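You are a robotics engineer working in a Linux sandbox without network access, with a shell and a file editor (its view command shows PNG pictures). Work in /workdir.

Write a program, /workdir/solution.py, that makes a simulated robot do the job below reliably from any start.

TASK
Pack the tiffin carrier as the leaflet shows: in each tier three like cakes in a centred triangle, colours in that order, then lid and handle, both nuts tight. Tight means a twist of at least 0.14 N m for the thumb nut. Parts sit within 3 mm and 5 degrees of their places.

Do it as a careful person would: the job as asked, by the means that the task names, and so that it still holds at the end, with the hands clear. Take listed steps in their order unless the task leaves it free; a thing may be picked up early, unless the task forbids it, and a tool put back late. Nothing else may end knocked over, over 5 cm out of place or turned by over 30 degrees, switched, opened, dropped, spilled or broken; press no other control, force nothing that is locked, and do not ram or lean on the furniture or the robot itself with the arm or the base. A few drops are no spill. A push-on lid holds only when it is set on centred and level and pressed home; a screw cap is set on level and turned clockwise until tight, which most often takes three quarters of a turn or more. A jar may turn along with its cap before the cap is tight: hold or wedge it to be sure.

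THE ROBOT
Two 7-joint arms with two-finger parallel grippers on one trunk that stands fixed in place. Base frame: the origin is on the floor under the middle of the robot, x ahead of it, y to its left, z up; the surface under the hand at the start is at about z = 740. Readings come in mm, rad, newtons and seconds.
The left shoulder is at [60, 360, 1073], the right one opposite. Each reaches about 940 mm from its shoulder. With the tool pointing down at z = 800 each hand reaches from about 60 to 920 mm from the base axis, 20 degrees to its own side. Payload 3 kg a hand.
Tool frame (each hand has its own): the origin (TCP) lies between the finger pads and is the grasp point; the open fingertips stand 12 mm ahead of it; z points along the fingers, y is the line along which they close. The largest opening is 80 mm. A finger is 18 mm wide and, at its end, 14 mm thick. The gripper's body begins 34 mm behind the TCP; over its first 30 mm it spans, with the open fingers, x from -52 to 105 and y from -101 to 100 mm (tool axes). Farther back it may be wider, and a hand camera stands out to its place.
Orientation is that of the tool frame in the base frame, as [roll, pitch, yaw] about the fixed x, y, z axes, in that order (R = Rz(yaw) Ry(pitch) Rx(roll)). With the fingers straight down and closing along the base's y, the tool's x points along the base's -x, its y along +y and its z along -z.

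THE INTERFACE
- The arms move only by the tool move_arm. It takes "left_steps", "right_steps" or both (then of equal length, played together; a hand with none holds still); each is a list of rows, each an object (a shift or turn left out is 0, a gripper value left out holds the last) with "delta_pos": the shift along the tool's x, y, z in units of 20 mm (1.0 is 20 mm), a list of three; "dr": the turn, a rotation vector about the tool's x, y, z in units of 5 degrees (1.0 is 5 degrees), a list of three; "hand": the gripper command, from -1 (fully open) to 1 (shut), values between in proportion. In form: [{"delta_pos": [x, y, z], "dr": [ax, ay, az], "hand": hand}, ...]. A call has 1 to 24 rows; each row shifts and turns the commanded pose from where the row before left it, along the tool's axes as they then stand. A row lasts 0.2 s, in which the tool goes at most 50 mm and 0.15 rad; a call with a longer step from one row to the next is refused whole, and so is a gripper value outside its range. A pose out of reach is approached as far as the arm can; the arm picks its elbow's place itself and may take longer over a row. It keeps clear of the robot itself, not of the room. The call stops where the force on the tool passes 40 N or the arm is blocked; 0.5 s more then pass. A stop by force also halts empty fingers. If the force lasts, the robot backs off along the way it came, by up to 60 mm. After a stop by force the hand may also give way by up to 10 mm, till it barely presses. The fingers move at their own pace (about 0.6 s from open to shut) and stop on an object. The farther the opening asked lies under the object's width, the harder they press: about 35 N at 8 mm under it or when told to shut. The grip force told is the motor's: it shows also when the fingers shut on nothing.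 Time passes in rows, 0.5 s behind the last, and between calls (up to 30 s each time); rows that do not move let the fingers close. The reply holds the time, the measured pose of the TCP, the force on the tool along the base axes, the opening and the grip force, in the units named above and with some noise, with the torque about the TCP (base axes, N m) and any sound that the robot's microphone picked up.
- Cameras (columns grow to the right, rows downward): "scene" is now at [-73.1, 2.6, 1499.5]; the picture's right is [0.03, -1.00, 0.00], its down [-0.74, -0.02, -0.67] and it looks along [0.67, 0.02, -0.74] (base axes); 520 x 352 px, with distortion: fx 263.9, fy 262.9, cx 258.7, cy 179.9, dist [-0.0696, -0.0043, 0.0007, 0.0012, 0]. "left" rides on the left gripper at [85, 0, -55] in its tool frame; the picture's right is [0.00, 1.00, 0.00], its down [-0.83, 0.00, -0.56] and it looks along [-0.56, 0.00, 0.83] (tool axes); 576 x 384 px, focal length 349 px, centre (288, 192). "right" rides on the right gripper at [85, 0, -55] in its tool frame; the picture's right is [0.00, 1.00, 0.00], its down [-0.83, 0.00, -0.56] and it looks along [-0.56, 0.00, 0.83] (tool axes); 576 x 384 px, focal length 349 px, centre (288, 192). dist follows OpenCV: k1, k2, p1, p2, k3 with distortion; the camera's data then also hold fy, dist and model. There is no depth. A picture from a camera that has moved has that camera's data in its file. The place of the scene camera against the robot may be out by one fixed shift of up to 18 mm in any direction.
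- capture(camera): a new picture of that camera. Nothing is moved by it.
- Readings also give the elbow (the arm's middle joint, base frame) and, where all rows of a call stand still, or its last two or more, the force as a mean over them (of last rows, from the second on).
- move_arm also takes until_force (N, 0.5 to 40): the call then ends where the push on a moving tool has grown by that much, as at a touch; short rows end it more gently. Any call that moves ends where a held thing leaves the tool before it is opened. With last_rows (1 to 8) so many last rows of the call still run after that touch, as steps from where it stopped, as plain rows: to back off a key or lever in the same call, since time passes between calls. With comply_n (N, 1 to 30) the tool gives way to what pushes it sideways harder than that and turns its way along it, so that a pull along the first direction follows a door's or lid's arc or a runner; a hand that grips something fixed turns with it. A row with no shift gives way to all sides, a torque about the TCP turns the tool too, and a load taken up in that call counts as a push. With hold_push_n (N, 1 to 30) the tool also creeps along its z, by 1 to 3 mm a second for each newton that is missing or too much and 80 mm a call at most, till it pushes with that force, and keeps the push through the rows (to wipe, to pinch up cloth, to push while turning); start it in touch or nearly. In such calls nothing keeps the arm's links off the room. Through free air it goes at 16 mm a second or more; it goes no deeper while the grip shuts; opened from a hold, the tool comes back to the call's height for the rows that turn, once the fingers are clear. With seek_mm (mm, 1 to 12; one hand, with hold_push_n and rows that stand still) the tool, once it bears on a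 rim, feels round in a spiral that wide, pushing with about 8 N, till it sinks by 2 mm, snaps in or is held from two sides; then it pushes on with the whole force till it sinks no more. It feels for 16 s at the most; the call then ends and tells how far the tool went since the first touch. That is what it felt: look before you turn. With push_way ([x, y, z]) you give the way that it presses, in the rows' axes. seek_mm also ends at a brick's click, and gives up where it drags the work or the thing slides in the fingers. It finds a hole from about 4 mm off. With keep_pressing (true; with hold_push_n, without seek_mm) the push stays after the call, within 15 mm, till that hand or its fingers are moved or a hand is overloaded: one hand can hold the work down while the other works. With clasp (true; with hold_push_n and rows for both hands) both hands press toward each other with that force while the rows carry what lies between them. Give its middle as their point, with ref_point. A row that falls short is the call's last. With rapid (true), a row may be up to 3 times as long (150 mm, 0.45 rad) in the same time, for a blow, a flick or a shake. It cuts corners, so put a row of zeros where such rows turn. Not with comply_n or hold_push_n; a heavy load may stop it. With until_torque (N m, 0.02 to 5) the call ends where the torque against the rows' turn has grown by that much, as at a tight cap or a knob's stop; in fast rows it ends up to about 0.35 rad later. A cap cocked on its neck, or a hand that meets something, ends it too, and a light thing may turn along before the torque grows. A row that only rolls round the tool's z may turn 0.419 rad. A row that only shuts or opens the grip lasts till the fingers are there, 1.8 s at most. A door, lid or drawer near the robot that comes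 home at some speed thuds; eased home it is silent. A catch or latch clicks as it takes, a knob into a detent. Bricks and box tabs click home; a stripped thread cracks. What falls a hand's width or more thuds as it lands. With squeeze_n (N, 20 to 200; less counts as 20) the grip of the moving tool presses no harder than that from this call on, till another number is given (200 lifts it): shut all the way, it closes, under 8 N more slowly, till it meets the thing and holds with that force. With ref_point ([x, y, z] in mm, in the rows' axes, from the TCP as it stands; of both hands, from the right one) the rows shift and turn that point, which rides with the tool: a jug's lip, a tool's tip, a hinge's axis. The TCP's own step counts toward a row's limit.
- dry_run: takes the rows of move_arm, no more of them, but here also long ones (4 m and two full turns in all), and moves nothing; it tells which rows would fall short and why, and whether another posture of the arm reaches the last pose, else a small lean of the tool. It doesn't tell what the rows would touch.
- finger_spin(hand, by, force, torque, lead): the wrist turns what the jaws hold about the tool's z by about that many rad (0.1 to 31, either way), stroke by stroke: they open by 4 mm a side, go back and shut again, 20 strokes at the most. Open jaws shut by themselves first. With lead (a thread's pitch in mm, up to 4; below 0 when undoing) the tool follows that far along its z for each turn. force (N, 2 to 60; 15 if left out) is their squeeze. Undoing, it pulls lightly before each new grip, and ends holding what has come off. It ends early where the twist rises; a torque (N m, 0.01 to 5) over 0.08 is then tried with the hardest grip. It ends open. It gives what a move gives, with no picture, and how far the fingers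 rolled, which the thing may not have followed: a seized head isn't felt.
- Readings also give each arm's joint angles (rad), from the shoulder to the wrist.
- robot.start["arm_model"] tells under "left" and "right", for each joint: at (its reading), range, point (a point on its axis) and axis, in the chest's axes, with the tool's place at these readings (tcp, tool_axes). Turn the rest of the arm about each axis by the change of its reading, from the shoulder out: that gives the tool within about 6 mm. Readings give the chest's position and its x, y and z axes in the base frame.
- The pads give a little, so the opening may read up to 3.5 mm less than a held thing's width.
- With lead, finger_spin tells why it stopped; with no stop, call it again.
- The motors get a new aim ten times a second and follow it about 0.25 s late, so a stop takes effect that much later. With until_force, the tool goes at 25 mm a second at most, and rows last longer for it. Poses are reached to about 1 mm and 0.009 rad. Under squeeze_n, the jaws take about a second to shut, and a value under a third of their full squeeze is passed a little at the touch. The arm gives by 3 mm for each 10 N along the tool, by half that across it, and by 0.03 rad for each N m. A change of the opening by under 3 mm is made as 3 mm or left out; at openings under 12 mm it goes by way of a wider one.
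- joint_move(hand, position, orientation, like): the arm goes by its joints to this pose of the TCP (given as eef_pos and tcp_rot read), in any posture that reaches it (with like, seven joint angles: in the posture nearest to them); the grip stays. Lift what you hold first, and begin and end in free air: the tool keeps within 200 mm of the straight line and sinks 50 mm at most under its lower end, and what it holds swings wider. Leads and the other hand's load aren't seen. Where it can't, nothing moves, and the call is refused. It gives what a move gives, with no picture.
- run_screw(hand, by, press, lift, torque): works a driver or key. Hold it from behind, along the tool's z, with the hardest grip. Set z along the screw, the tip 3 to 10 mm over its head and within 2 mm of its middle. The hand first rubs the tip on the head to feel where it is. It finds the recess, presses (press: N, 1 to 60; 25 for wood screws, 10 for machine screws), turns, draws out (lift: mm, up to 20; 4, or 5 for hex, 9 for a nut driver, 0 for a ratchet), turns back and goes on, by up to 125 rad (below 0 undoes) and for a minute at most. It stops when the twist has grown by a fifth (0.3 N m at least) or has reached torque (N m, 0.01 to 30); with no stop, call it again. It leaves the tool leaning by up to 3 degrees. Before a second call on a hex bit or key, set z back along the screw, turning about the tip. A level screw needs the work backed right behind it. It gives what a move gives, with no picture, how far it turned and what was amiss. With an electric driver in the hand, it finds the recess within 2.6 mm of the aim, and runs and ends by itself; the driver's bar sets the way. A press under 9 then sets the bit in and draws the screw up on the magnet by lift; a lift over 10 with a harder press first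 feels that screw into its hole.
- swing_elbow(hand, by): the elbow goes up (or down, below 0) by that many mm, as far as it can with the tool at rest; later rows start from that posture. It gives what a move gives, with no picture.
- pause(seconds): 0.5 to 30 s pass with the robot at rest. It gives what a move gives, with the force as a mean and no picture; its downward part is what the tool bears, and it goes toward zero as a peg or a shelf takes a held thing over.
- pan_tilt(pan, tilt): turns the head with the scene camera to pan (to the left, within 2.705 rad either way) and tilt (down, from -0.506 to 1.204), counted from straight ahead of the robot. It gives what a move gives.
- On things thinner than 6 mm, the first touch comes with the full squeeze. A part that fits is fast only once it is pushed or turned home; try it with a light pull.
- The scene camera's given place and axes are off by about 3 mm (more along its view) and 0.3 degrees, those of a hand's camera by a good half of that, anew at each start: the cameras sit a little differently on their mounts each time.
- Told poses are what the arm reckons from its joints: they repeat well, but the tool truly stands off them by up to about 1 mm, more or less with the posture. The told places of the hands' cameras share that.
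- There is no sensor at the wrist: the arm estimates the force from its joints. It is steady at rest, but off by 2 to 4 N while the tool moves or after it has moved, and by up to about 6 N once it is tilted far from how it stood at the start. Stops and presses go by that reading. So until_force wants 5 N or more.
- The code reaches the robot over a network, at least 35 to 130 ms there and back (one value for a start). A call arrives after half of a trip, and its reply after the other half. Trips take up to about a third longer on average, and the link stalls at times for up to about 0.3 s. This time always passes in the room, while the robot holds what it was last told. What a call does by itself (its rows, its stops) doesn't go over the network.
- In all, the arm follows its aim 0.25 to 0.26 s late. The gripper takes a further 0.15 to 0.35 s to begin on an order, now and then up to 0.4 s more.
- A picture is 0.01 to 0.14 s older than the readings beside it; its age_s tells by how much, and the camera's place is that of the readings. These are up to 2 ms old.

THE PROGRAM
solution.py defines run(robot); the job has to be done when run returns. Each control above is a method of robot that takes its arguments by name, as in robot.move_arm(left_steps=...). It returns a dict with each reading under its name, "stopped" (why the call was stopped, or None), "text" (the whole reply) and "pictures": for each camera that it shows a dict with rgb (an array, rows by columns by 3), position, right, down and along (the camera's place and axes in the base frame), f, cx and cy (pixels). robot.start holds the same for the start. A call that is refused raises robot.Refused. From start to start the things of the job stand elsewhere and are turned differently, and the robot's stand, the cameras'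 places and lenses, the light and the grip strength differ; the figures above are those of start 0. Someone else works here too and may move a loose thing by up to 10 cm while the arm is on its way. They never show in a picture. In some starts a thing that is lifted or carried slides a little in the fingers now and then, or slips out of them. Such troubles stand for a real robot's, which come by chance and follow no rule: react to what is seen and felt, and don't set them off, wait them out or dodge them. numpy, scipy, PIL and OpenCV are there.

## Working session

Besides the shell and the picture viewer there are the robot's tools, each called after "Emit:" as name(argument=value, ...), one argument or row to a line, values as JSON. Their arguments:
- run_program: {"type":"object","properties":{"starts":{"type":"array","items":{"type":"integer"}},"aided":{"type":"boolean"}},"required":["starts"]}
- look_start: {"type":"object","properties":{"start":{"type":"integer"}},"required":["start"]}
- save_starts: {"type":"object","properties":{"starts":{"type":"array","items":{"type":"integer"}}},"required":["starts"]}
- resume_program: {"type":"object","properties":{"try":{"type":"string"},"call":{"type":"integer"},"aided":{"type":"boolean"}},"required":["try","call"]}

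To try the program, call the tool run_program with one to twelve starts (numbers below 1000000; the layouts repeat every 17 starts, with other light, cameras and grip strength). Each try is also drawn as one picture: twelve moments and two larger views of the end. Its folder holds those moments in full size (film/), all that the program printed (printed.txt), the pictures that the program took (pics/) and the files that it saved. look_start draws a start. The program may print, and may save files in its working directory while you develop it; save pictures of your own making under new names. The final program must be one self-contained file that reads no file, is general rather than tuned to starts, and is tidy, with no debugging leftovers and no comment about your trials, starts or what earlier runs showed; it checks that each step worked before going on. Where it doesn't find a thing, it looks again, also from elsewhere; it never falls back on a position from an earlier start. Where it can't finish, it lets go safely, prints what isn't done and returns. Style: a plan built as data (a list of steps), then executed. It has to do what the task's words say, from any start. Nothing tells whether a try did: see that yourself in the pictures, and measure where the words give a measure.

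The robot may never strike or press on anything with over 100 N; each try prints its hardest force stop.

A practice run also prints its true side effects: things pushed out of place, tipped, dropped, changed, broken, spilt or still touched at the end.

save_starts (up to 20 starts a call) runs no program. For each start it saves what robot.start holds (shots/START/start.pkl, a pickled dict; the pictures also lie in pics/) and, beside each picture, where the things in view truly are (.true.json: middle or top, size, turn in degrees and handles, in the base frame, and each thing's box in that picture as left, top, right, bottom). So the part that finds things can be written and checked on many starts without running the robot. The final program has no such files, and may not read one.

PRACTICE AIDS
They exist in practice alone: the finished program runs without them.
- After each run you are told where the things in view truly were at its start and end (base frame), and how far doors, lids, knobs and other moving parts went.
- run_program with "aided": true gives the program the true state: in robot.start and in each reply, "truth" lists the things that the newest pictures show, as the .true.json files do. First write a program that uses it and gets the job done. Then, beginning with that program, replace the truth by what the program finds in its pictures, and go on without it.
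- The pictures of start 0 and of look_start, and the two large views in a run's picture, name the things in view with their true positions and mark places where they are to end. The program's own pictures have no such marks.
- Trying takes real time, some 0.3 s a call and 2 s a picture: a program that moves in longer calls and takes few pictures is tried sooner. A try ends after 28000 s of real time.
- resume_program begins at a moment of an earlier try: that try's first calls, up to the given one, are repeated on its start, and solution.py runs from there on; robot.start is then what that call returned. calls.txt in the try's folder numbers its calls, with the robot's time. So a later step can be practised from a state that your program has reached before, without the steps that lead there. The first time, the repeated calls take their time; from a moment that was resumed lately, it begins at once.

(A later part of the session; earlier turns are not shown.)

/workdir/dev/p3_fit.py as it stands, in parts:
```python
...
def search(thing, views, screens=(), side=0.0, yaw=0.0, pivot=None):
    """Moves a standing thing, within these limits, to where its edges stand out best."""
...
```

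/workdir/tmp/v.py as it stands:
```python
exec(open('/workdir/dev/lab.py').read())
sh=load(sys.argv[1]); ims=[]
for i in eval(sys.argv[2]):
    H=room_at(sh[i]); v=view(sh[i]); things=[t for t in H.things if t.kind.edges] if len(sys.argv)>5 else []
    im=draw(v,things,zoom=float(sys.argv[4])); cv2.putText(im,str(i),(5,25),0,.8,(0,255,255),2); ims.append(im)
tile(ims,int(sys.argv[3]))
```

View /workdir/tmp/s.png

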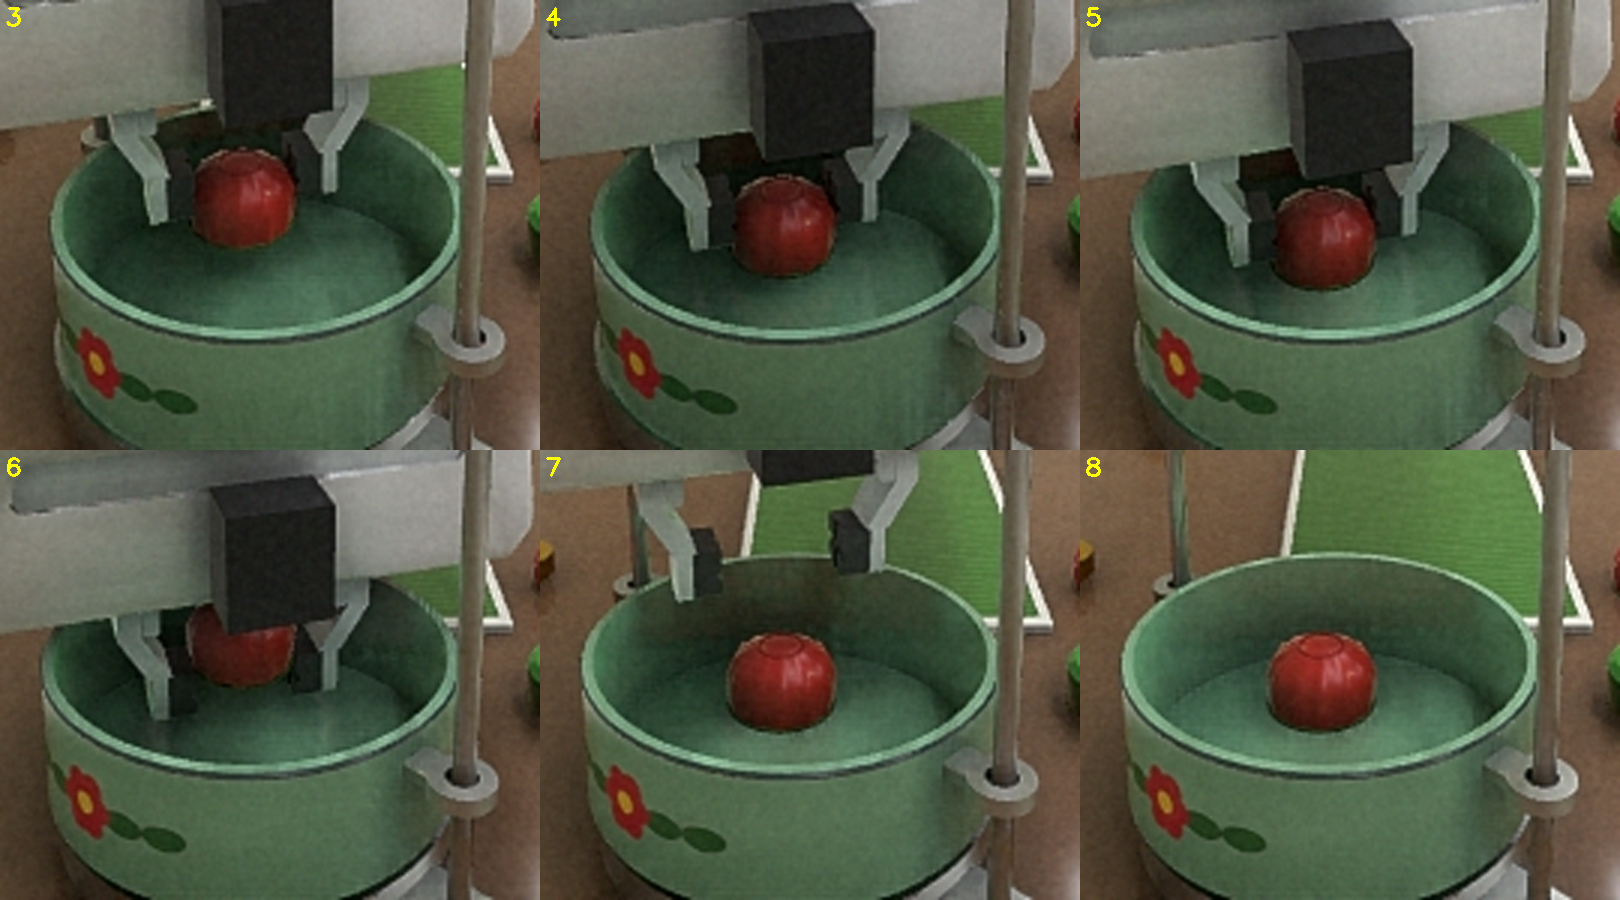

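```bash
cd /workdir && grep -n "" runs/064_start105/notes.txt | sed -n '/\[22[0-9]\]/,$p' | cut -c1-200 | head -90
```

```text
412:[221] 2093s l under gap 43.9 grip 0.1 Fz -1.0 thumb nut [680.59 439.52 740.  ] yaw -0.0 in hand [ 0.53 -0.37 65.2 ] tilt 0.0 sup 1.00/228
413:        thumb nut [681.06 439.39 740.34] yaw 0.0 in hand [ 0.09 -0.17 64.86] tilt 0.0 sup 1.00/76
414:[221] 2099s l taken gap 25.4 grip 37.4 Fz -1.8 thumb nut [680.68 439.53 740.  ] yaw 0.0 in hand [-0.02 -0.12 15.5 ] tilt 0.0 sup 1.00/228
415:        3.15
416:[222] 2107s l sight gap 25.4 grip 37.0 Fz -2.9 thumb nut [564.09 116.68 939.1 ] yaw 10.5 in hand [-0.02 -0.12 15.5 ] tilt 0.4 sup 1.00/228
417:        thumb nut [563.71 116.83 940.2 ] yaw 10.5 in hand [ 0.39 -0.17 14.4 ] tilt 0.3 sup 0.95/62
418:        thumb nut [568.72 114.11 936.92] yaw 10.5 in hand [-5.31 -0.08 17.69] tilt 3.5 sup 0.89/58
419:[222] 2107s l carrier gap 25.4 grip 37.0 Fz -2.9 frame [634.46  76.54 740.89] yaw -29.5  tilt 0.2 sup 0.86/145
420:        lid [634.2   76.94 874.92] yaw -29.9 in hand [-80.48  -0.24  79.84] tilt 0.3 sup 0.91/74
421:        handle [634.57  76.95 904.42] yaw -29.6 in hand [-80.86  -0.04  50.34] tilt 0.6 sup 0.95/92
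422:[222] 2109s l aligned gap 25.4 grip 37.3 Fz -1.2 [ 0.05 -0.11  0.19 -0.16  0.13 -0.01]
423:[223] 2111s l sight gap 25.4 grip 36.9 Fz -1.3 thumb nut [565.67 115.72 917.  ] yaw 10.5 in hand [ 0.39 -0.17 14.4 ] tilt 0.2 sup 1.00/228
424:        thumb nut [565.34 115.78 916.87] yaw 10.5 in hand [ 0.7  -0.28 14.53] tilt 0.5 sup 0.91/60
425:        thumb nut [568.88 113.86 914.54] yaw 10.5 in hand [-3.33 -0.21 16.86] tilt 2.0 sup 0.94/62
426:[223] 2111s l engaged gap 25.4 grip 36.9 Fz -1.3 True
427:        thumb nut [565.34 115.78 916.87] yaw 10.5 in hand [ 0.7  -0.28 14.53] tilt 0.5 sup 1.00/228
428:[223] 2111s l seated gap 25.4 grip 36.9 Fz -1.3 [-79.7   -0.34 175.87]
429:[225] 2122s l nut gap 44.3 grip 0.0 Fz -2.6 thumb nut [565.52 115.61 916.74] yaw -29.5 in hand [ 0.16 -0.01 60.96] tilt 0.3 sup 0.93/141
430:        handle [634.34  76.74 904.18] yaw -29.5 in hand [-43.1  -66.18  73.42] tilt 0.3 sup 0.95/317
431:[225] 2138s l stroke gap 41.0 grip 0.2 Fz -0.7 1.99
432:        None
433:[225] 2150s l stroke gap 41.1 grip 0.1 Fz 1.1 1.99
434:        None
435:[225] 2163s l stroke gap 40.7 grip 0.1 Fz -0.8 1.99
436:        None
437:[225] 2175s l stroke gap 39.1 grip 0.0 Fz -1.2 1.99
438:        None
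439:[225] 2188s l stroke gap 40.0 grip 0.1 Fz -0.6 1.99
440:        None
441:[225] 2200s l stroke gap 40.6 grip 0.1 Fz -0.7 1.99
442:        None
443:[225] 2213s l stroke gap 41.0 grip 0.1 Fz -1.0 1.99
444:        None
445:[225] 2225s l stroke gap 41.0 grip 0.0 Fz -0.7 1.99
446:        None
447:[225] 2238s l stroke gap 41.0 grip 0.1 Fz -1.4 1.99
448:        None
449:[225] 2250s l stroke gap 40.6 grip 0.0 Fz -0.2 1.99
450:        None
451:[225] 2262s l stroke gap 39.0 grip 0.0 Fz -0.7 1.99
452:        None
453:[225] 2275s l stroke gap 40.4 grip 0.1 Fz -1.1 1.99
454:        None
455:[225] 2288s l stroke gap 41.0 grip 0.1 Fz -1.6 1.99
456:        None
457:[225] 2300s l stroke gap 41.1 grip 0.1 Fz -1.7 1.99
458:        None
459:[225] 2313s l stroke gap 41.0 grip 0.0 Fz 0.3 1.99
460:        None
461:[225] 2325s l stroke gap 40.6 grip 0.1 Fz -1.4 1.99
462:        None
463:[225] 2338s l stroke gap 39.0 grip 0.0 Fz -0.5 1.99
464:        None
465:[225] 2350s l stroke gap 40.4 grip 0.0 Fz -1.9 1.99
466:        None
467:[225] 2363s l stroke gap 40.0 grip 0.2 Fz -1.6 1.99
468:        None
469:[225] 2380s l stroke gap 40.0 grip 0.1 Fz -1.5 0.04
470:        the twist at the wrist rose to the torque asked for
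471:[225] 2395s l stroke gap 40.0 grip 0.0 Fz -1.0 0.21
472:        the twist at the wrist rose to the torque asked for
473:[227] 2408s l nut gap 40.0 grip 0.1 Fz -2.2 thumb nut [565.08 114.85 910.67] yaw -29.5 in hand [ 0.59 -0.51 60.83] tilt 0.5 sup 0.95/144
474:        handle [634.36  75.98 904.03] yaw -29.4 in hand [-43.14 -66.83  67.34] tilt 0.5 sup 0.92/312
475:[229] 2420s l carrier gap 40.0 grip 0.0 Fz -1.2 frame [634.31  76.18 740.88] yaw -30.0  tilt 0.1 sup 0.88/189
476:        lid [633.93  77.41 874.78] yaw -29.8  tilt 0.2 sup 0.97/267
477:        handle [634.38  77.18 904.53] yaw -29.4  tilt 0.1 sup 0.96/440
478:[231] 2431s r under gap 43.9 grip 0.1 Fz -1.6 thumb nut [ 746.6  -315.39  740.  ] yaw 0.0 in hand [-0.1  -0.19 65.3 ] tilt 0.0 sup 1.00/228
479:        thumb nut [ 746.69 -315.42  740.22] yaw -0.0 in hand [-0.17 -0.24 65.08] tilt 0.0 sup 1.00/76
480:[231] 2437s r taken gap 25.7 grip 36.9 Fz -1.0 thumb nut [ 746.57 -315.41  740.  ] yaw -0.0 in hand [ 0.31 -0.26 15.3 ] tilt 0.0 sup 1.00/228
481:        6.42
482:[232] 2444s r sight gap 25.7 grip 37.3 Fz -0.8 thumb nut [703.07  36.38 938.4 ] yaw 129.9 in hand [ 0.31 -0.26 15.3 ] tilt 0.2 sup 1.00/228
483:        thumb nut [703.35  36.4  938.87] yaw 129.9 in hand [ 0.53 -0.41 14.82] tilt 0.3 sup 1.00/67
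484:        thumb nut [698.37  39.12 935.71] yaw 129.8 in hand [-5.12 -0.26 18.03] tilt 3.5 sup 0.94/62
485:[232] 2444s l carrier gap 40.0 grip 0.1 Fz -0.9 frame [634.59  76.16 740.97] yaw -30.0  tilt 0.1 sup 0.79/139
486:        lid [633.18  77.4  874.82] yaw -29.8  tilt 0.2 sup 0.73/56
487:        handle [634.34  77.13 904.28] yaw -29.4  tilt 0.1 sup 0.92/83
488:[232] 2446s r aligned gap 25.7 grip 37.2 Fz -0.9 [ 0.2   0.38 -0.1   0.09  0.11 -0.26]
489:[233] 2448s r sight gap 25.7 grip 37.1 Fz 4.1 thumb nut [703.07  37.8  916.18] yaw 129.8 in hand [ 0.53 -0.41 14.82] tilt 0.2 sup 1.00/228
490:        thumb nut [703.35  37.49 916.44] yaw 129.8 in hand [ 0.93 -0.29 14.56] tilt 0.0 sup 0.99/67
491:        thumb nut [696.54  41.37 912.03] yaw 129.8 in hand [-6.91 -0.18 18.97] tilt 4.4 sup 0.91/60
492:[233] 2448s r engaged gap 25.7 grip 37.1 Fz 4.1 False
493:        thumb nut [703.35  37.49 916.44] yaw 129.8 in hand [ 0.93 -0.29 14.56] tilt 0.0 sup 1.00/228
494:[234] 2450s r sight gap 25.7 grip 37.1 Fz -2.4 thumb nut [703.25  36.89 936.54] yaw 129.8 in hand [ 0.93 -0.29 14.56] tilt 0.0 sup 1.00/228
495:        thumb nut [703.31  36.77 936.35] yaw 129.8 in hand [ 1.04 -0.22 14.75] tilt 1.0 sup 1.00/66
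496:        thumb nut [696.61  40.57 931.99] yaw 129.8 in hand [-6.66 -0.1  19.11] tilt 3.3 sup 0.88/59
497:[234] 2450s l carrier gap 40.0 grip 0.1 Fz -1.7 frame [636.37  74.41 741.  ] yaw -29.9  tilt 0.2 sup 0.80/143
498:        lid [634.51  75.99 875.04] yaw -29.8  tilt 0.2 sup 0.69/61
499:        handle [635.24  76.24 903.99] yaw -29.5  tilt 0.1 sup 0.73/68
500:[234] 2456s r aligned gap 25.7 grip 37.2 Fz -1.1 [-0.05  0.    0.46  0.18  0.11  0.33]
501:[235] 2458s r sight gap 25.7 grip 37.4 Fz 3.0 thumb nut [704.68  34.75 916.34] yaw 130.3 in hand [ 1.04 -0.22 14.75] tilt 0.1 sup 1.00/228
```

```bash
cd /workdir && grep -E "^\[(22[6-9]|23[0-9]|24[0-5])\]" runs/064_start105/log.txt | sed 's/<[a-z]* joints allow[^>]*>//' | cut -c1-250 | tail -50
```

```text
[226] 2403.1 l move_arm n2   -> [565.4 115.6 986.5] h -86.4 t 0.3 F [-0.6  1.5 -1.2] M [-0.12 -0.38  0.24] gap 40.0 grip 0.0   <stops so far: 2, the hardest at 40 N>
[226] 2407.1 l move_arm n17   -> [565.8 115.5 986.2] h 27.4 t 0.1 F [-1.4  2.4 -2.5] M [-0.02 -0.2   0.02] gap 40.0 grip 0.0   <stops so far: 2, the hardest at 40 N>
[226] 2408.1 l move_arm n2   -> [565.5 115.6 971.5] h 27.3 t 0.1 F [ 0.5  1.5 -2.2] M [ 0.08 -0.04  0.06] gap 40.0 grip 0.1   <stops so far: 2, the hardest at 40 N>
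[227] 2409.4 l move_arm n2   -> [565.6 115.6 986.4] h 27.3 t 0.1 F [ 0.3  0.5 -0.2] M [ 0.09 -0.03 -0.02] gap 40.0 grip 0.1   <stops so far: 2, the hardest at 40 N>
[227] 2412.4 l move_arm n12   -> [ 448.2  520.4 1110.8] h 0.2 t 0.1 F [-0.2 -0.3 -0.4] M [ 0.06 -0.16  0.08] gap 40.0 grip 0.1   <stops so far: 2, the hardest at 40 N>
[227] 2416.4 r move_arm n17   -> [ 607.5   62.1 1050.8] h 27.1 t 6.1 F [-0.6  0.4 -1. ] M [-0.15  0.17  0.03] gap 80.0 grip 0.0   <stops so far: 2, the hardest at 40 N>
[228] 2420.4 r move_arm n16   -> [ 630.1   83.6 1055.2] h -242.8 t 22.2 F [ 1.3 -0.5 -0.5] M [0.18 0.08 0.07] gap 80.0 grip 0.0   <stops so far: 2, the hardest at 40 N>
[229] 2426.2 r move_arm n23   -> [ 764.  -329.2  865.7] h -41.3 t 25.9 F [-0.7  2.   0.4] M [-0.18  0.15 -0.03] gap 80.0 grip 0.1   <stops so far: 2, the hardest at 40 N>
[230] 2429.7 r move_arm n13   -> [ 746.6 -315.2  805.1] h 20.3 t 0.1 F [-0.4  0.4 -1.7] M [ 0.01 -0.05 -0.03] gap 80.0 grip 0.1   <stops so far: 2, the hardest at 40 N>
[230] 2431.1 r move_arm n2 [44.0]  -> [ 746.6 -315.3  805.3] h 20.2 t 0.1 F [-0.4  0.3 -1.6] M [ 0.02 -0.06 -0.03] gap 43.9 grip 0.1   <stops so far: 2, the hardest at 40 N>
[231] 2432.7 r move_arm n4   -> [ 746.7 -315.3  783.5] h 20.2 t 0.1 F [-0.4  2.2  0. ] M [-0.24 -0.06  0.21] gap 43.9 grip 0.0   <stops so far: 2, the hardest at 40 N>
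[231] 2435.5 r move_arm n11  {'until_force': 8} -> [ 746.8 -315.2  755.3] h 19.7 t 0.3 F [ 1.4  1.9 -1.3] M [-0.27  0.17  0.06] gap 43.9 grip 0.0   <stops so far: 2, the hardest at 40 N>
[231] 2437.1 r move_arm n2 [0.0]  -> [ 746.7 -315.1  755.3] h 19.7 t 0.3 F [ 1.5  1.9 -1. ] M [-0.27  0.15  0.03] gap 25.7 grip 36.9   <stops so far: 2, the hardest at 40 N>
[231] 2438.5 r move_arm n4   -> [ 746.6 -315.2  780.1] h 19.7 t 0.3 F [ 2.5  1.3 -2.1] M [-0.19  0.33 -0.22] gap 25.7 grip 37.1   <stops so far: 2, the hardest at 40 N>
[231] 2440.0 r move_arm n4   -> [ 746.5 -315.   842.5] h 19.7 t 0.3 F [1.7 0.6 0.6] M [ 0.02  0.2  -0.06] gap 25.7 grip 36.5   <stops so far: 2, the hardest at 40 N>
[231] 2444.4 r move_arm n19   -> [702.8  36.3 953.7] h -210.4 t 0.5 F [ 2.   0.6 -0.8] M [-0.02  0.15 -0.03] gap 25.7 grip 37.3   <stops so far: 2, the hardest at 40 N>
[232] 2445.9 r move_arm n3   -> [702.2  36.2 942.9] h -210.0 t 0.0 F [ 0.2  0.  -0.9] M [0.02 0.1  0.11] gap 25.7 grip 37.2   <stops so far: 2, the hardest at 40 N>
[232] 2448.4 r move_arm n9  {'until_force': 6} -> [702.4  37.7 931. ] h -210.5 t 0.0 F [-0.5 -0.8  4.1] M [-0.08  0.22  0.13] gap 25.7 grip 37.1   <stops so far: 2, the hardest at 40 N>
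[233] 2450.1 r move_arm n4   -> [702.3  37.1 951.1] h -210.5 t 0.0 F [ 1.5  0.5 -2.4] M [-0.04  0.19 -0.05] gap 25.7 grip 37.1   <stops so far: 2, the hardest at 40 N>
[234] 2451.6 r move_arm n3   -> [703.9  34.5 942.6] h -210.0 t 1.1 F [ 0.4 -0.5 -1.9] M [0.16 0.21 0.22] gap 25.7 grip 36.8   <stops so far: 2, the hardest at 40 N>
[234] 2452.6 r move_arm n2   -> [704.1  35.8 942.3] h -210.0 t 1.4 F [ 0.9  0.4 -2. ] M [-0.08  0.1   0.05] gap 25.7 grip 36.8   <stops so far: 2, the hardest at 40 N>
[234] 2453.7 r move_arm n2   -> [704.1  34.9 943.2] h -210.6 t 0.9 F [ 1.5  0.8 -1.5] M [-0.17  0.37  0.07] gap 25.7 grip 37.1   <stops so far: 2, the hardest at 40 N>
[234] 2454.7 r move_arm n2   -> [703.9  35.3 942.7] h -210.0 t 1.1 F [ 1.4  0.4 -1. ] M [-0.03  0.19 -0.01] gap 25.7 grip 36.8   <stops so far: 2, the hardest at 40 N>
[234] 2455.7 r move_arm n2   -> [704.1  35.2 942.3] h -210.6 t 0.8 F [ 1.  -0.2 -1.1] M [0.05 0.22 0.03] gap 25.7 grip 37.2   <stops so far: 2, the hardest at 40 N>
[234] 2457.9 r move_arm n8  {'until_force': 6} -> [703.9  35.  931.1] h -210.0 t 0.9 F [ 0.4 -0.3  3. ] M [-0.05  0.32  0.14] gap 25.7 grip 37.4   <stops so far: 2, the hardest at 40 N>
[235] 2459.6 r move_arm n4   -> [703.8  35.3 951.8] h -210.0 t 1.0 F [ 0.4 -0.1 -1.2] M [0.12 0.15 0.21] gap 25.7 grip 36.5   <stops so far: 2, the hardest at 40 N>
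[236] 2461.2 r move_arm n3   -> [706.1  34.3 942.7] h -210.6 t 1.8 F [-0.5  2.1 -1.2] M [-0.19  0.15  0.04] gap 25.7 grip 36.7   <stops so far: 2, the hardest at 40 N>
[236] 2462.2 r move_arm n2   -> [706.2  34.3 942.4] h -210.1 t 2.5 F [ 0.   2.4 -0.3] M [-0.31  0.09  0.04] gap 25.7 grip 37.1   <stops so far: 2, the hardest at 40 N>
[236] 2463.2 r move_arm n2   -> [706.2  34.4 942.3] h -210.1 t 2.2 F [-0.1  1.8 -0.2] M [-0.16  0.15  0.09] gap 25.7 grip 36.6   <stops so far: 2, the hardest at 40 N>
[236] 2465.3 r move_arm n8  {'until_force': 6} -> [706.1  34.3 933.9] h -210.1 t 2.3 F [-1.3  0.8  0.1] M [-0.3   0.08  0.08] gap 25.7 grip 36.5 stopped in row 7 (right hand): the force on the tool changed by as much as was asked; the commanded pose 
[237] 2466.9 r move_arm n2 [33.0]  -> [706.2  34.3 934. ] h -210.1 t 2.3 F [-0.9  1.  -0.3] M [-0.2   0.12  0.17] gap 32.8 grip 0.0   <stops so far: 2, the hardest at 40 N>
[237] 2468.6 r move_arm n5   -> [705.8  34.3 978.8] h -210.1 t 2.2 F [ 0.2 -0.1  0.9] M [ 0.14  0.13 -0.06] gap 32.8 grip 0.1   <stops so far: 2, the hardest at 40 N>
[237] 2473.7 r move_arm n22   -> [ 450.9 -520.7 1111.4] h 0.2 t 0.1 F [ 1.2 -0.4 -0.6] M [0.17 0.26 0.1 ] gap 32.8 grip 0.0   <stops so far: 2, the hardest at 40 N>
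[237] 2474.8 l move_arm n2 [44.0]  -> [ 448.3  519.3 1110.9] h 0.2 t 0.1 F [-1.   0.8 -0.3] M [ 0.12 -0.24  0.22] gap 44.1 grip 0.1   <stops so far: 2, the hardest at 40 N>
[237] 2478.6 l move_arm n16   -> [706.5  33.5 976.7] h -86.8 t 0.1 F [-0.7  0.7  0.4] M [0.16 0.05 0.07] gap 44.1 grip 0.1   <stops so far: 2, the hardest at 40 N>
[238] 2482.8 l move_arm n17   -> [706.7  34.1 978.9] h 27.4 t 0.1 F [-1.   1.4 -2.2] M [-0.1  -0.15  0.09] gap 44.1 grip 0.1   <stops so far: 2, the hardest at 40 N>
[239] 2486.9 l move_arm n16   -> [ 451.1  521.2 1111.2] h 0.0 t 0.2 F [-1.5  1.2 -0.4] M [ 0.05 -0.23  0.07] gap 44.1 grip 0.0   <stops so far: 2, the hardest at 40 N>
[239] 2488.6 l move_arm n2 [80.0]  -> [ 451.2  521.  1111.2] h 0.0 t 0.2 F [-1.5  1.1 -0.3] M [ 0.06 -0.23  0.08] gap 80.0 grip 0.1   <stops so far: 2, the hardest at 40 N>
[239] 2490.2 l move_arm n4   -> [ 469.8  448.9 1104.7] h -0.3 t 18.2 F [ 0.9  1.3 -1.5] M [0.01 0.16 0.19] gap 80.0 grip 0.1   <stops so far: 2, the hardest at 40 N>
[240] 2492.5 l move_arm n7   -> [ 700.5  451.1 1105.5] h -0.0 t 8.0 F [-0.5  1.6 -1.8] M [-0.05  0.05  0.07] gap 80.0 grip 0.1   <stops so far: 2, the hardest at 40 N>
[241] 2495.2 l move_arm n9   -> [ 681.   170.2 1105.5] h 0.2 t 8.0 F [-1.6  1.3 -2.1] M [ 0.07 -0.33  0.04] gap 80.0 grip 0.0   <stops so far: 2, the hardest at 40 N>
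[242] 2497.4 l move_arm n7   -> [ 469.8  170.1 1104.3] h -0.1 t 18.0 F [ 0.8  1.3 -1.5] M [-0.07  0.07  0.01] gap 80.0 grip 0.1   <stops so far: 2, the hardest at 40 N>
[243] 2500.4 l move_arm n10   -> [ 449.1  520.1 1109.7] h 0.1 t 0.2 F [ 1.  -0.4 -1.6] M [-0.07 -0.09  0.01] gap 80.0 grip 0.0   <stops so far: 2, the hardest at 40 N>
[243] 2502.3 l joint_move n0  {'hand': 'left', 'position': [449.1, 520.1, 1109.7], 'orientation': [-3.138, 0.0, -3.14], 'like': [0.0, -0.25, 0.0, 2.2, 0.0, 1.2, 0.0]} -> [ 448.8  519.8 1109.8] h -0.2 t 0.4 F [-0.1  1.7 -0.4] M [-0.01  0.07  0.06] gap
[243] 2504.1 r move_arm n2 [80.0]  -> [ 451.3 -520.6 1111.2] h 0.2 t 0.1 F [ 1.8 -0.3  0.4] M [0.01 0.47 0.11] gap 80.0 grip 0.0   <stops so far: 2, the hardest at 40 N>
[243] 2505.9 r move_arm n6   -> [ 470.2 -359.5 1104.8] h -0.0 t 18.0 F [ 0.8 -0.3 -1.1] M [-0.17  0.38 -0.03] gap 80.0 grip 0.0   <stops so far: 2, the hardest at 40 N>
[244] 2508.1 r move_arm n7   -> [ 700.  -361.  1103.4] h -0.3 t 8.1 F [-0.9 -1.2  0.1] M [ 0.02 -0.07 -0.04] gap 80.0 grip 0.1   <stops so far: 2, the hardest at 40 N>
[245] 2510.8 r move_arm n9   -> [ 678.9  -79.4 1106.7] h 0.2 t 8.0 F [ 2.2  1.2 -1. ] M [0.01 0.39 0.04] gap 80.0 grip 0.0   <stops so far: 2, the hardest at 40 N>
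```

```bash
cd /workdir && sed -n 501,530p runs/064_start105/notes.txt | cut -c1-200; python3 tmp/v.py 064_start105 "[232,233,234,235,236,237,238,239]" 4 0.7
```

```text
[235] 2458s r sight gap 25.7 grip 37.4 Fz 3.0 thumb nut [704.68  34.75 916.34] yaw 130.3 in hand [ 1.04 -0.22 14.75] tilt 0.1 sup 1.00/228
        thumb nut [704.88  34.83 916.59] yaw 130.3 in hand [ 1.16 -0.4  14.49] tilt 0.1 sup 1.00/68
        thumb nut [700.34  37.26 913.75] yaw 130.3 in hand [-3.93 -0.24 17.42] tilt 2.9 sup 0.97/64
[235] 2458s r engaged gap 25.7 grip 37.4 Fz 3.0 False
        thumb nut [704.88  34.83 916.59] yaw 130.3 in hand [ 1.16 -0.4  14.49] tilt 0.1 sup 1.00/228
[236] 2460s r sight gap 25.7 grip 36.5 Fz -1.2 thumb nut [704.76  35.11 937.29] yaw 130.4 in hand [ 1.16 -0.4  14.49] tilt 0.2 sup 1.00/228
        thumb nut [704.67  34.85 937.25] yaw 130.3 in hand [ 1.21 -0.12 14.53] tilt 1.2 sup 1.00/67
        thumb nut [699.41  37.78 933.89] yaw 130.3 in hand [-4.76 -0.05 17.99] tilt 1.9 sup 0.95/63
[236] 2460s l carrier gap 40.0 grip 0.1 Fz 0.0 frame [637.93  72.77 741.05] yaw -30.2  tilt 0.1 sup 0.82/146
        lid [636.29  73.81 875.04] yaw -29.8  tilt 0.2 sup 0.74/60
        handle [638.07  73.21 903.67] yaw -29.8  tilt 0.1 sup 0.94/89
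[236] 2463s r aligned gap 25.7 grip 36.6 Fz -0.2 [-0.14 -0.1   0.31  0.03 -0.08 -0.01]
[237] 2465s r sight gap 25.7 grip 36.5 Fz 0.1 thumb nut [706.65  33.94 919.33] yaw 130.2 in hand [ 1.21 -0.12 14.53] tilt 0.2 sup 1.00/228
        thumb nut [706.9   34.29 918.95] yaw 130.2 in hand [ 1.27 -0.56 14.91] tilt 0.2 sup 1.00/67
        thumb nut [702.73  36.47 916.48] yaw 130.2 in hand [-3.34 -0.37 17.56] tilt 2.5 sup 0.97/65
[237] 2465s r engaged gap 25.7 grip 36.5 Fz 0.1 True
        thumb nut [706.9   34.29 918.95] yaw 130.2 in hand [ 1.27 -0.56 14.91] tilt 0.2 sup 1.00/228
[237] 2465s r seated gap 25.7 grip 36.5 Fz 0.1 [ 78.92  -0.   177.97]
[239] 2483s l nut gap 44.1 grip 0.1 Fz -2.2 thumb nut [700.2   27.21 916.31] yaw -29.8 in hand [ 8.82 -3.02 62.61] tilt 0.2 sup 0.16/24
        handle [646.38  82.88 903.63] yaw -45.3 in hand [30.93 71.19 75.22] tilt 0.3 sup 0.32/68
TROUBLE 2482.8 the thumb nut is not seen on its rod
[251] 2534s l carrier gap 80.0 grip 0.0 Fz -1.7 frame [637.75  72.78 740.94] yaw -29.9  tilt 0.2 sup 0.78/83
        lid [636.33  73.57 875.02] yaw -29.8  tilt 0.2 sup 0.93/268
        handle [638.01  72.89 904.53] yaw -29.4  tilt 0.6 sup 0.90/415
[263] 2581s l carrier gap 80.0 grip 0.0 Fz -1.1 frame [636.54  75.02 740.92] yaw -28.6  tilt 0.2 sup 0.66/71
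        lid [636.34  73.4  874.98] yaw -29.8  tilt 0.2 sup 0.93/271
        handle [638.    72.85 904.71] yaw -29.4  tilt 0.9 sup 0.90/443
[275] 2626s l carrier gap 80.0 grip 0.0 Fz -0.3 frame [636.5   75.1  740.83] yaw -28.7  tilt 0.1 sup 0.75/81
        lid [636.45  73.56 874.99] yaw -29.8  tilt 0.2 sup 0.94/270
        handle [638.17  72.94 904.54] yaw -29.4  tilt 1.1 sup 0.90/442
```

View /workdir/tmp/s.png

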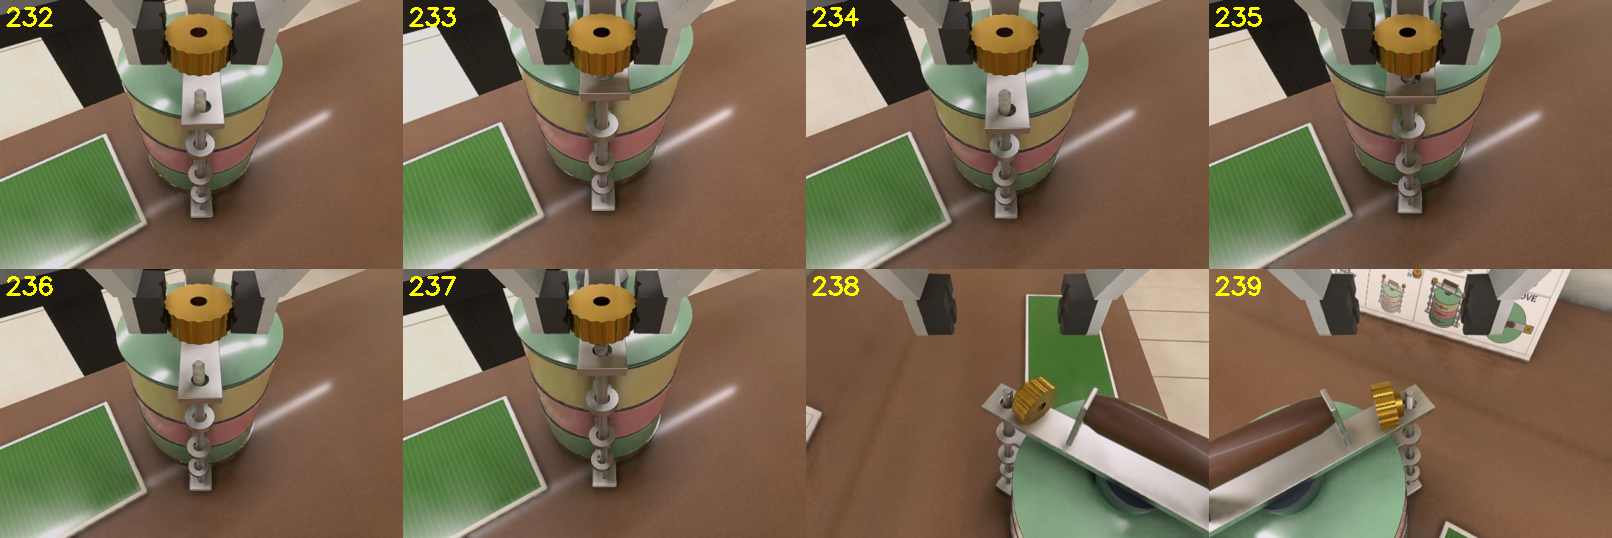

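```bash
cd /workdir && cat > tmp/t101.py <<'E'
import glob,re,sys
import numpy as np
for d in sorted(glob.glob('/workdir/runs/0[56]*_start*')):
    try: N=open(d+'/notes.txt').read(); L=open(d+'/log.txt').read().split('\n')
    except: continue
    ents=re.split(r'\n(?=\[\d+\]|TROUBLE)',N)
    out=[]
    fz=None
    for e in ents:
        m=re.search(r'carrier .*frame \[\s*(\S+)\s+(\S+)\s+(\S+?)\s*\]',e.split('\n')[0])
        if m: fz=float(m.group(3))
        if 'thumb nut' not in e and not e.startswith('TROUBLE'): continue
        k=e.split()[3] if not e.startswith('TROUBLE') else 'T'
        if k in('engaged','twisted'):
            m=re.search(r'thumb nut \[\s*(\S+)\s+(\S+)\s+(\S+?)\s*\].*in hand \[\s*(\S+)\s+(\S+)\s+(\S+?)\s*\]',e)
            z,h=float(m.group(3)),float(m.group(6))
            out.append('%s%s tcp %.1f h %.1f rel %.1f F %s'%(k[0],'C' if 'True' in e else '-',z+h,h,z-fz,e.split('Fz ')[1].split()[0]))
        elif k=='nut' and out and not out[-1].startswith('=>'):
            m=re.search(r'thumb nut \[\s*(\S+)\s+(\S+)\s+(\S+?)\s*\].*sup (\S+)',e); out.append('=> %.1f %s\n     '%(float(m.group(3)),m.group(4)))
    if out: print(d[-12:],'\n     ',' | '.join(out).rstrip())
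E
python3 tmp/t101.py | grep -v "^0\|^_\|^[0-9]" | sed 's/^ *|* *//' | sort | cut -c1-260
```

```text
/052_start21 
/052_start26 
/052_start46 
/055_start23 
/055_start25 
/055_start34 
/055_start39 
/055_start58 
/059_start27 
/059_start30 
/059_start31 
/059_start32 
/059_start33 
/059_start55 
e- tcp 931.0 h 14.6 rel 175.5 F 4.1 | e- tcp 931.1 h 14.5 rel 175.6 F 3.0 | eC tcp 933.9 h 14.9 rel 177.9 F 0.1 | => 916.3 0.16/24
e- tcp 931.9 h 15.5 rel 176.4 F 4.6 | eC tcp 932.1 h 15.7 rel 176.4 F 0.1 | => 916.4 1.00/152
e- tcp 931.9 h 16.0 rel 176.1 F 2.9 | eC tcp 931.9 h 15.9 rel 176.2 F -2.1 | => 916.1 1.00/152
e- tcp 932.0 h 16.1 rel 175.8 F 3.8 | eC tcp 931.9 h 15.9 rel 176.3 F 1.6 | => 915.1 1.00/152
eC tcp 930.3 h 14.1 rel 175.5 F 0.7 | => 915.8 1.00/152
eC tcp 930.5 h 14.8 rel 176.1 F 2.3 | => 915.6 1.00/152
eC tcp 930.6 h 14.5 rel 176.0 F 1.0 | => 916.3 1.00/152
eC tcp 930.7 h 13.1 rel 175.5 F 0.9 | => 917.3 0.89/135
eC tcp 930.7 h 14.4 rel 175.8 F -0.3 | => 916.1 0.92/140
eC tcp 930.7 h 14.5 rel 176.0 F 1.0 | => 916.1 0.92/140
eC tcp 930.8 h 14.1 rel 176.6 F 0.9 | => 916.0 0.97/147
eC tcp 930.8 h 14.7 rel 176.1 F 1.9 | => 916.1 1.00/152
eC tcp 930.8 h 14.9 rel 176.4 F 1.0 | => 915.3 0.88/134
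eC tcp 931.1 h 14.4 rel 176.0 F 1.2 | => 916.3 0.95/144
eC tcp 931.1 h 15.0 rel 176.1 F 3.6 | => 916.0 1.00/152
eC tcp 931.2 h 14.1 rel 176.6 F 1.5 | => 916.4 0.98/149
eC tcp 931.2 h 15.0 rel 175.9 F 0.8 | => 916.5 0.99/150
eC tcp 931.2 h 16.2 rel 176.0 F 0.4 | => 915.3 1.00/152
eC tcp 931.3 h 14.6 rel 176.2 F -0.4 | => 916.5 0.97/147
eC tcp 931.3 h 15.3 rel 176.0 F 1.4 | => 915.5 0.89/135
eC tcp 931.4 h 14.5 rel 176.0 F -1.3 | => 916.7 0.93/141
eC tcp 931.4 h 15.3 rel 176.1 F 1.1 | => 916.1 0.84/127
eC tcp 931.4 h 15.8 rel 175.9 F 1.8 | => 916.0 1.00/152
eC tcp 931.6 h 14.4 rel 176.8 F 1.9 | => 916.1 1.00/152
eC tcp 931.6 h 16.0 rel 175.8 F 0.8 | => 915.5 0.98/149
eC tcp 931.7 h 15.3 rel 176.6 F 1.0 | => 916.1 1.00/152
eC tcp 931.8 h 16.1 rel 175.9 F -1.5 | => 916.2 0.95/144
eC tcp 931.9 h 16.0 rel 175.8 F -0.7 | => 916.0 0.94/143
eC tcp 931.9 h 16.3 rel 176.1 F 0.3 | => 915.5 1.00/152
eC tcp 932.1 h 15.8 rel 176.3 F 2.4 | => 915.8 0.99/150
eC tcp 933.2 h 15.3 rel 178.2 F 0.6 | t- tcp 930.7 h 15.3 rel 175.7 F 6.2 | => 915.4 0.91/138
eC tcp 933.3 h 14.4 rel 178.5 F 0.9 | t- tcp 930.7 h 14.4 rel 175.9 F 4.1 | => 915.8 1.00/152
eC tcp 933.6 h 14.1 rel 178.6 F 0.6 | t- tcp 931.0 h 14.1 rel 176.0 F 5.0 | => 916.6 1.00/152
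eC tcp 933.6 h 14.9 rel 178.1 F 1.8 | t- tcp 930.5 h 14.9 rel 175.0 F 5.2 | => 916.1 0.91/138
eC tcp 933.6 h 15.7 rel 179.1 F -0.3 | t- tcp 931.4 h 15.7 rel 176.9 F 5.5 | => 915.2 0.95/145
eC tcp 933.8 h 14.6 rel 179.3 F 1.8 | t- tcp 930.8 h 14.6 rel 176.3 F 5.6 | => 916.0 1.00/152
eC tcp 934.1 h 14.9 rel 179.8 F -1.2 | t- tcp 930.6 h 14.9 rel 176.3 F 5.8 | => 915.7 0.86/130
eC tcp 934.3 h 14.9 rel 179.5 F -0.1 | t- tcp 931.8 h 14.9 rel 177.0 F 7.4 | => 916.2 1.00/152
eC tcp 934.5 h 15.7 rel 178.7 F -1.0 | t- tcp 931.2 h 15.7 rel 175.4 F 5.4 | => 915.6 0.80/122
eC tcp 934.5 h 16.5 rel 178.5 F 1.0 | t- tcp 931.4 h 16.5 rel 175.4 F 5.1 | => 915.4 0.93/142
eC tcp 934.6 h 14.2 rel 178.4 F 2.4 | t- tcp 932.1 h 14.2 rel 175.9 F 4.7 | => 917.3 0.95/145
eC tcp 934.6 h 16.0 rel 177.9 F -1.3 | => 916.3 1.00/152
eC tcp 935.4 h 15.0 rel 180.7 F -0.1 | t- tcp 931.1 h 15.0 rel 176.4 F 4.8 | => 916.0 1.00/152
eC tcp 935.5 h 15.1 rel 180.5 F -0.1 | t- tcp 935.4 h 15.1 rel 180.4 F 5.5 | eC tcp 935.4 h 14.8 rel 180.8 F -0.5 | t- tcp 935.3 h 14.8 rel 180.7 F 5.1 | eC tcp 935.1 h 14.7 rel 180.6 F -0.1 | t- tcp 935.0 h 14.7 rel 180.5 F 5.2 | eC tcp 935.4 h 15.2 rel 180.4
eC tcp 935.8 h 15.7 rel 180.4 F 0.4 | t- tcp 935.9 h 15.7 rel 180.5 F 7.7 | eC tcp 935.7 h 15.8 rel 180.2 F -0.4 | t- tcp 935.6 h 15.8 rel 180.1 F 6.6 | eC tcp 935.6 h 15.7 rel 180.1 F 0.3 | t- tcp 935.6 h 15.7 rel 180.1 F 5.5 | eC tcp 935.5 h 15.5 rel 180.2 F
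eC tcp 936.6 h 16.5 rel 180.7 F 0.6 | t- tcp 936.2 h 16.5 rel 180.3 F 6.6 | eC tcp 936.3 h 16.2 rel 180.8 F 0.1 | t- tcp 936.2 h 16.2 rel 180.7 F 5.1 | eC tcp 936.3 h 16.1 rel 181.0 F 1.1 | t- tcp 935.9 h 16.1 rel 180.6 F 5.0 | eC tcp 935.9 h 15.6 rel 181.0 F 
```

```bash
cd /workdir && cat > tmp/t102.py <<'E'
import glob,re,sys
import numpy as np
np.set_printoptions(suppress=True,precision=2,linewidth=170)
R={}
for d in sorted(glob.glob('/workdir/runs/064*_start*')+glob.glob('/workdir/runs/059*_start*')):
    N=open(d+'/notes.txt').read()
    ents=re.split(r'\n(?=\[\d+\]|TROUBLE)',N)
    cur=None
    for e in ents:
        if e.startswith('TROUBLE'): cur=None; continue
        k=e.split()[3]
        H=re.findall(r'in hand \[\s*(\S+)\s+(\S+)\s+(\S+?)\s*\]',e)
        if k=='taken':
            m=re.search(r'(\w+) cake \[\s*(\S+)\s+(\S+)\s+(\S+?)\s*\]',e); cur=m and dict(kind=m.group(1),t=np.array(H[0],float),z=float(m.group(4)),s=None)
        elif k=='sight' and cur:
            S=[int(x) for x in re.findall(r'sup \S+/(\d+)',e)]
            cur['s']=np.array(H[2] if S[2]>1.15*S[1] else H[1],float)
        elif k=='seated' and cur and cur['s'] is not None:
            z=float(re.search(r'\[\s*(\S+)\s+(\S+)\s+(\S+?)\s*\]\s*$',e).group(3))
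            R.setdefault(cur['kind'],[]).append((cur['s'][2]-cur['t'][2],z-8,z-8+cur['s'][2]-cur['t'][2],cur['z'])); cur=None
for k,v in R.items():
    v=np.array(v); print(k,len(v)); 
    for i,n in enumerate(('sighted-taken','believed over floor','over floor by grasp')): print('  ',n,np.percentile(v[:,i],[0,5,25,50,75,95,100]))
E
python3 tmp/t102.py; cat tmp/t64.py | head -30
```

```text
red 52
   sighted-taken [-2.03 -1.67 -1.22 -0.87 -0.46  0.77  1.55]
   believed over floor [-0.79 -0.5  -0.19  0.04  0.43  0.86  1.04]
   over floor by grasp [-2.21 -1.62 -1.25 -0.76 -0.21  1.05  1.77]
green 49
   sighted-taken [-1.92 -1.47 -1.02 -0.8  -0.49 -0.06  1.7 ]
   believed over floor [-0.67 -0.51 -0.22  0.    0.3   0.65  0.87]
   over floor by grasp [-2.08 -1.77 -1.26 -0.71 -0.39  0.27  2.17]
yellow 48
   sighted-taken [-2.34 -1.79 -0.94 -0.61 -0.08  0.3   1.86]
   believed over floor [-0.78 -0.54 -0.25  0.    0.26  0.69  0.82]
   over floor by grasp [-2.65 -2.03 -0.95 -0.49 -0.15  0.84  2.11]
exec(open('/workdir/dev/lab.py').read())
import re
for run in sys.argv[1:]:
    N=open(run+'/notes.txt').read(); print(run)
    for m in re.finditer(r'\[(\d+)\] \S+ . fill .* (\w+ cake)\n\s+(\[.*\])',N):
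        P=np.array(eval(m[3]))
        if len(P)>=1: print('  ',m[1],m[2],[tuple(min(((p-s)[:2] for s in TRIANGLE),key=norm).round(1).tolist()) for p in P])
```

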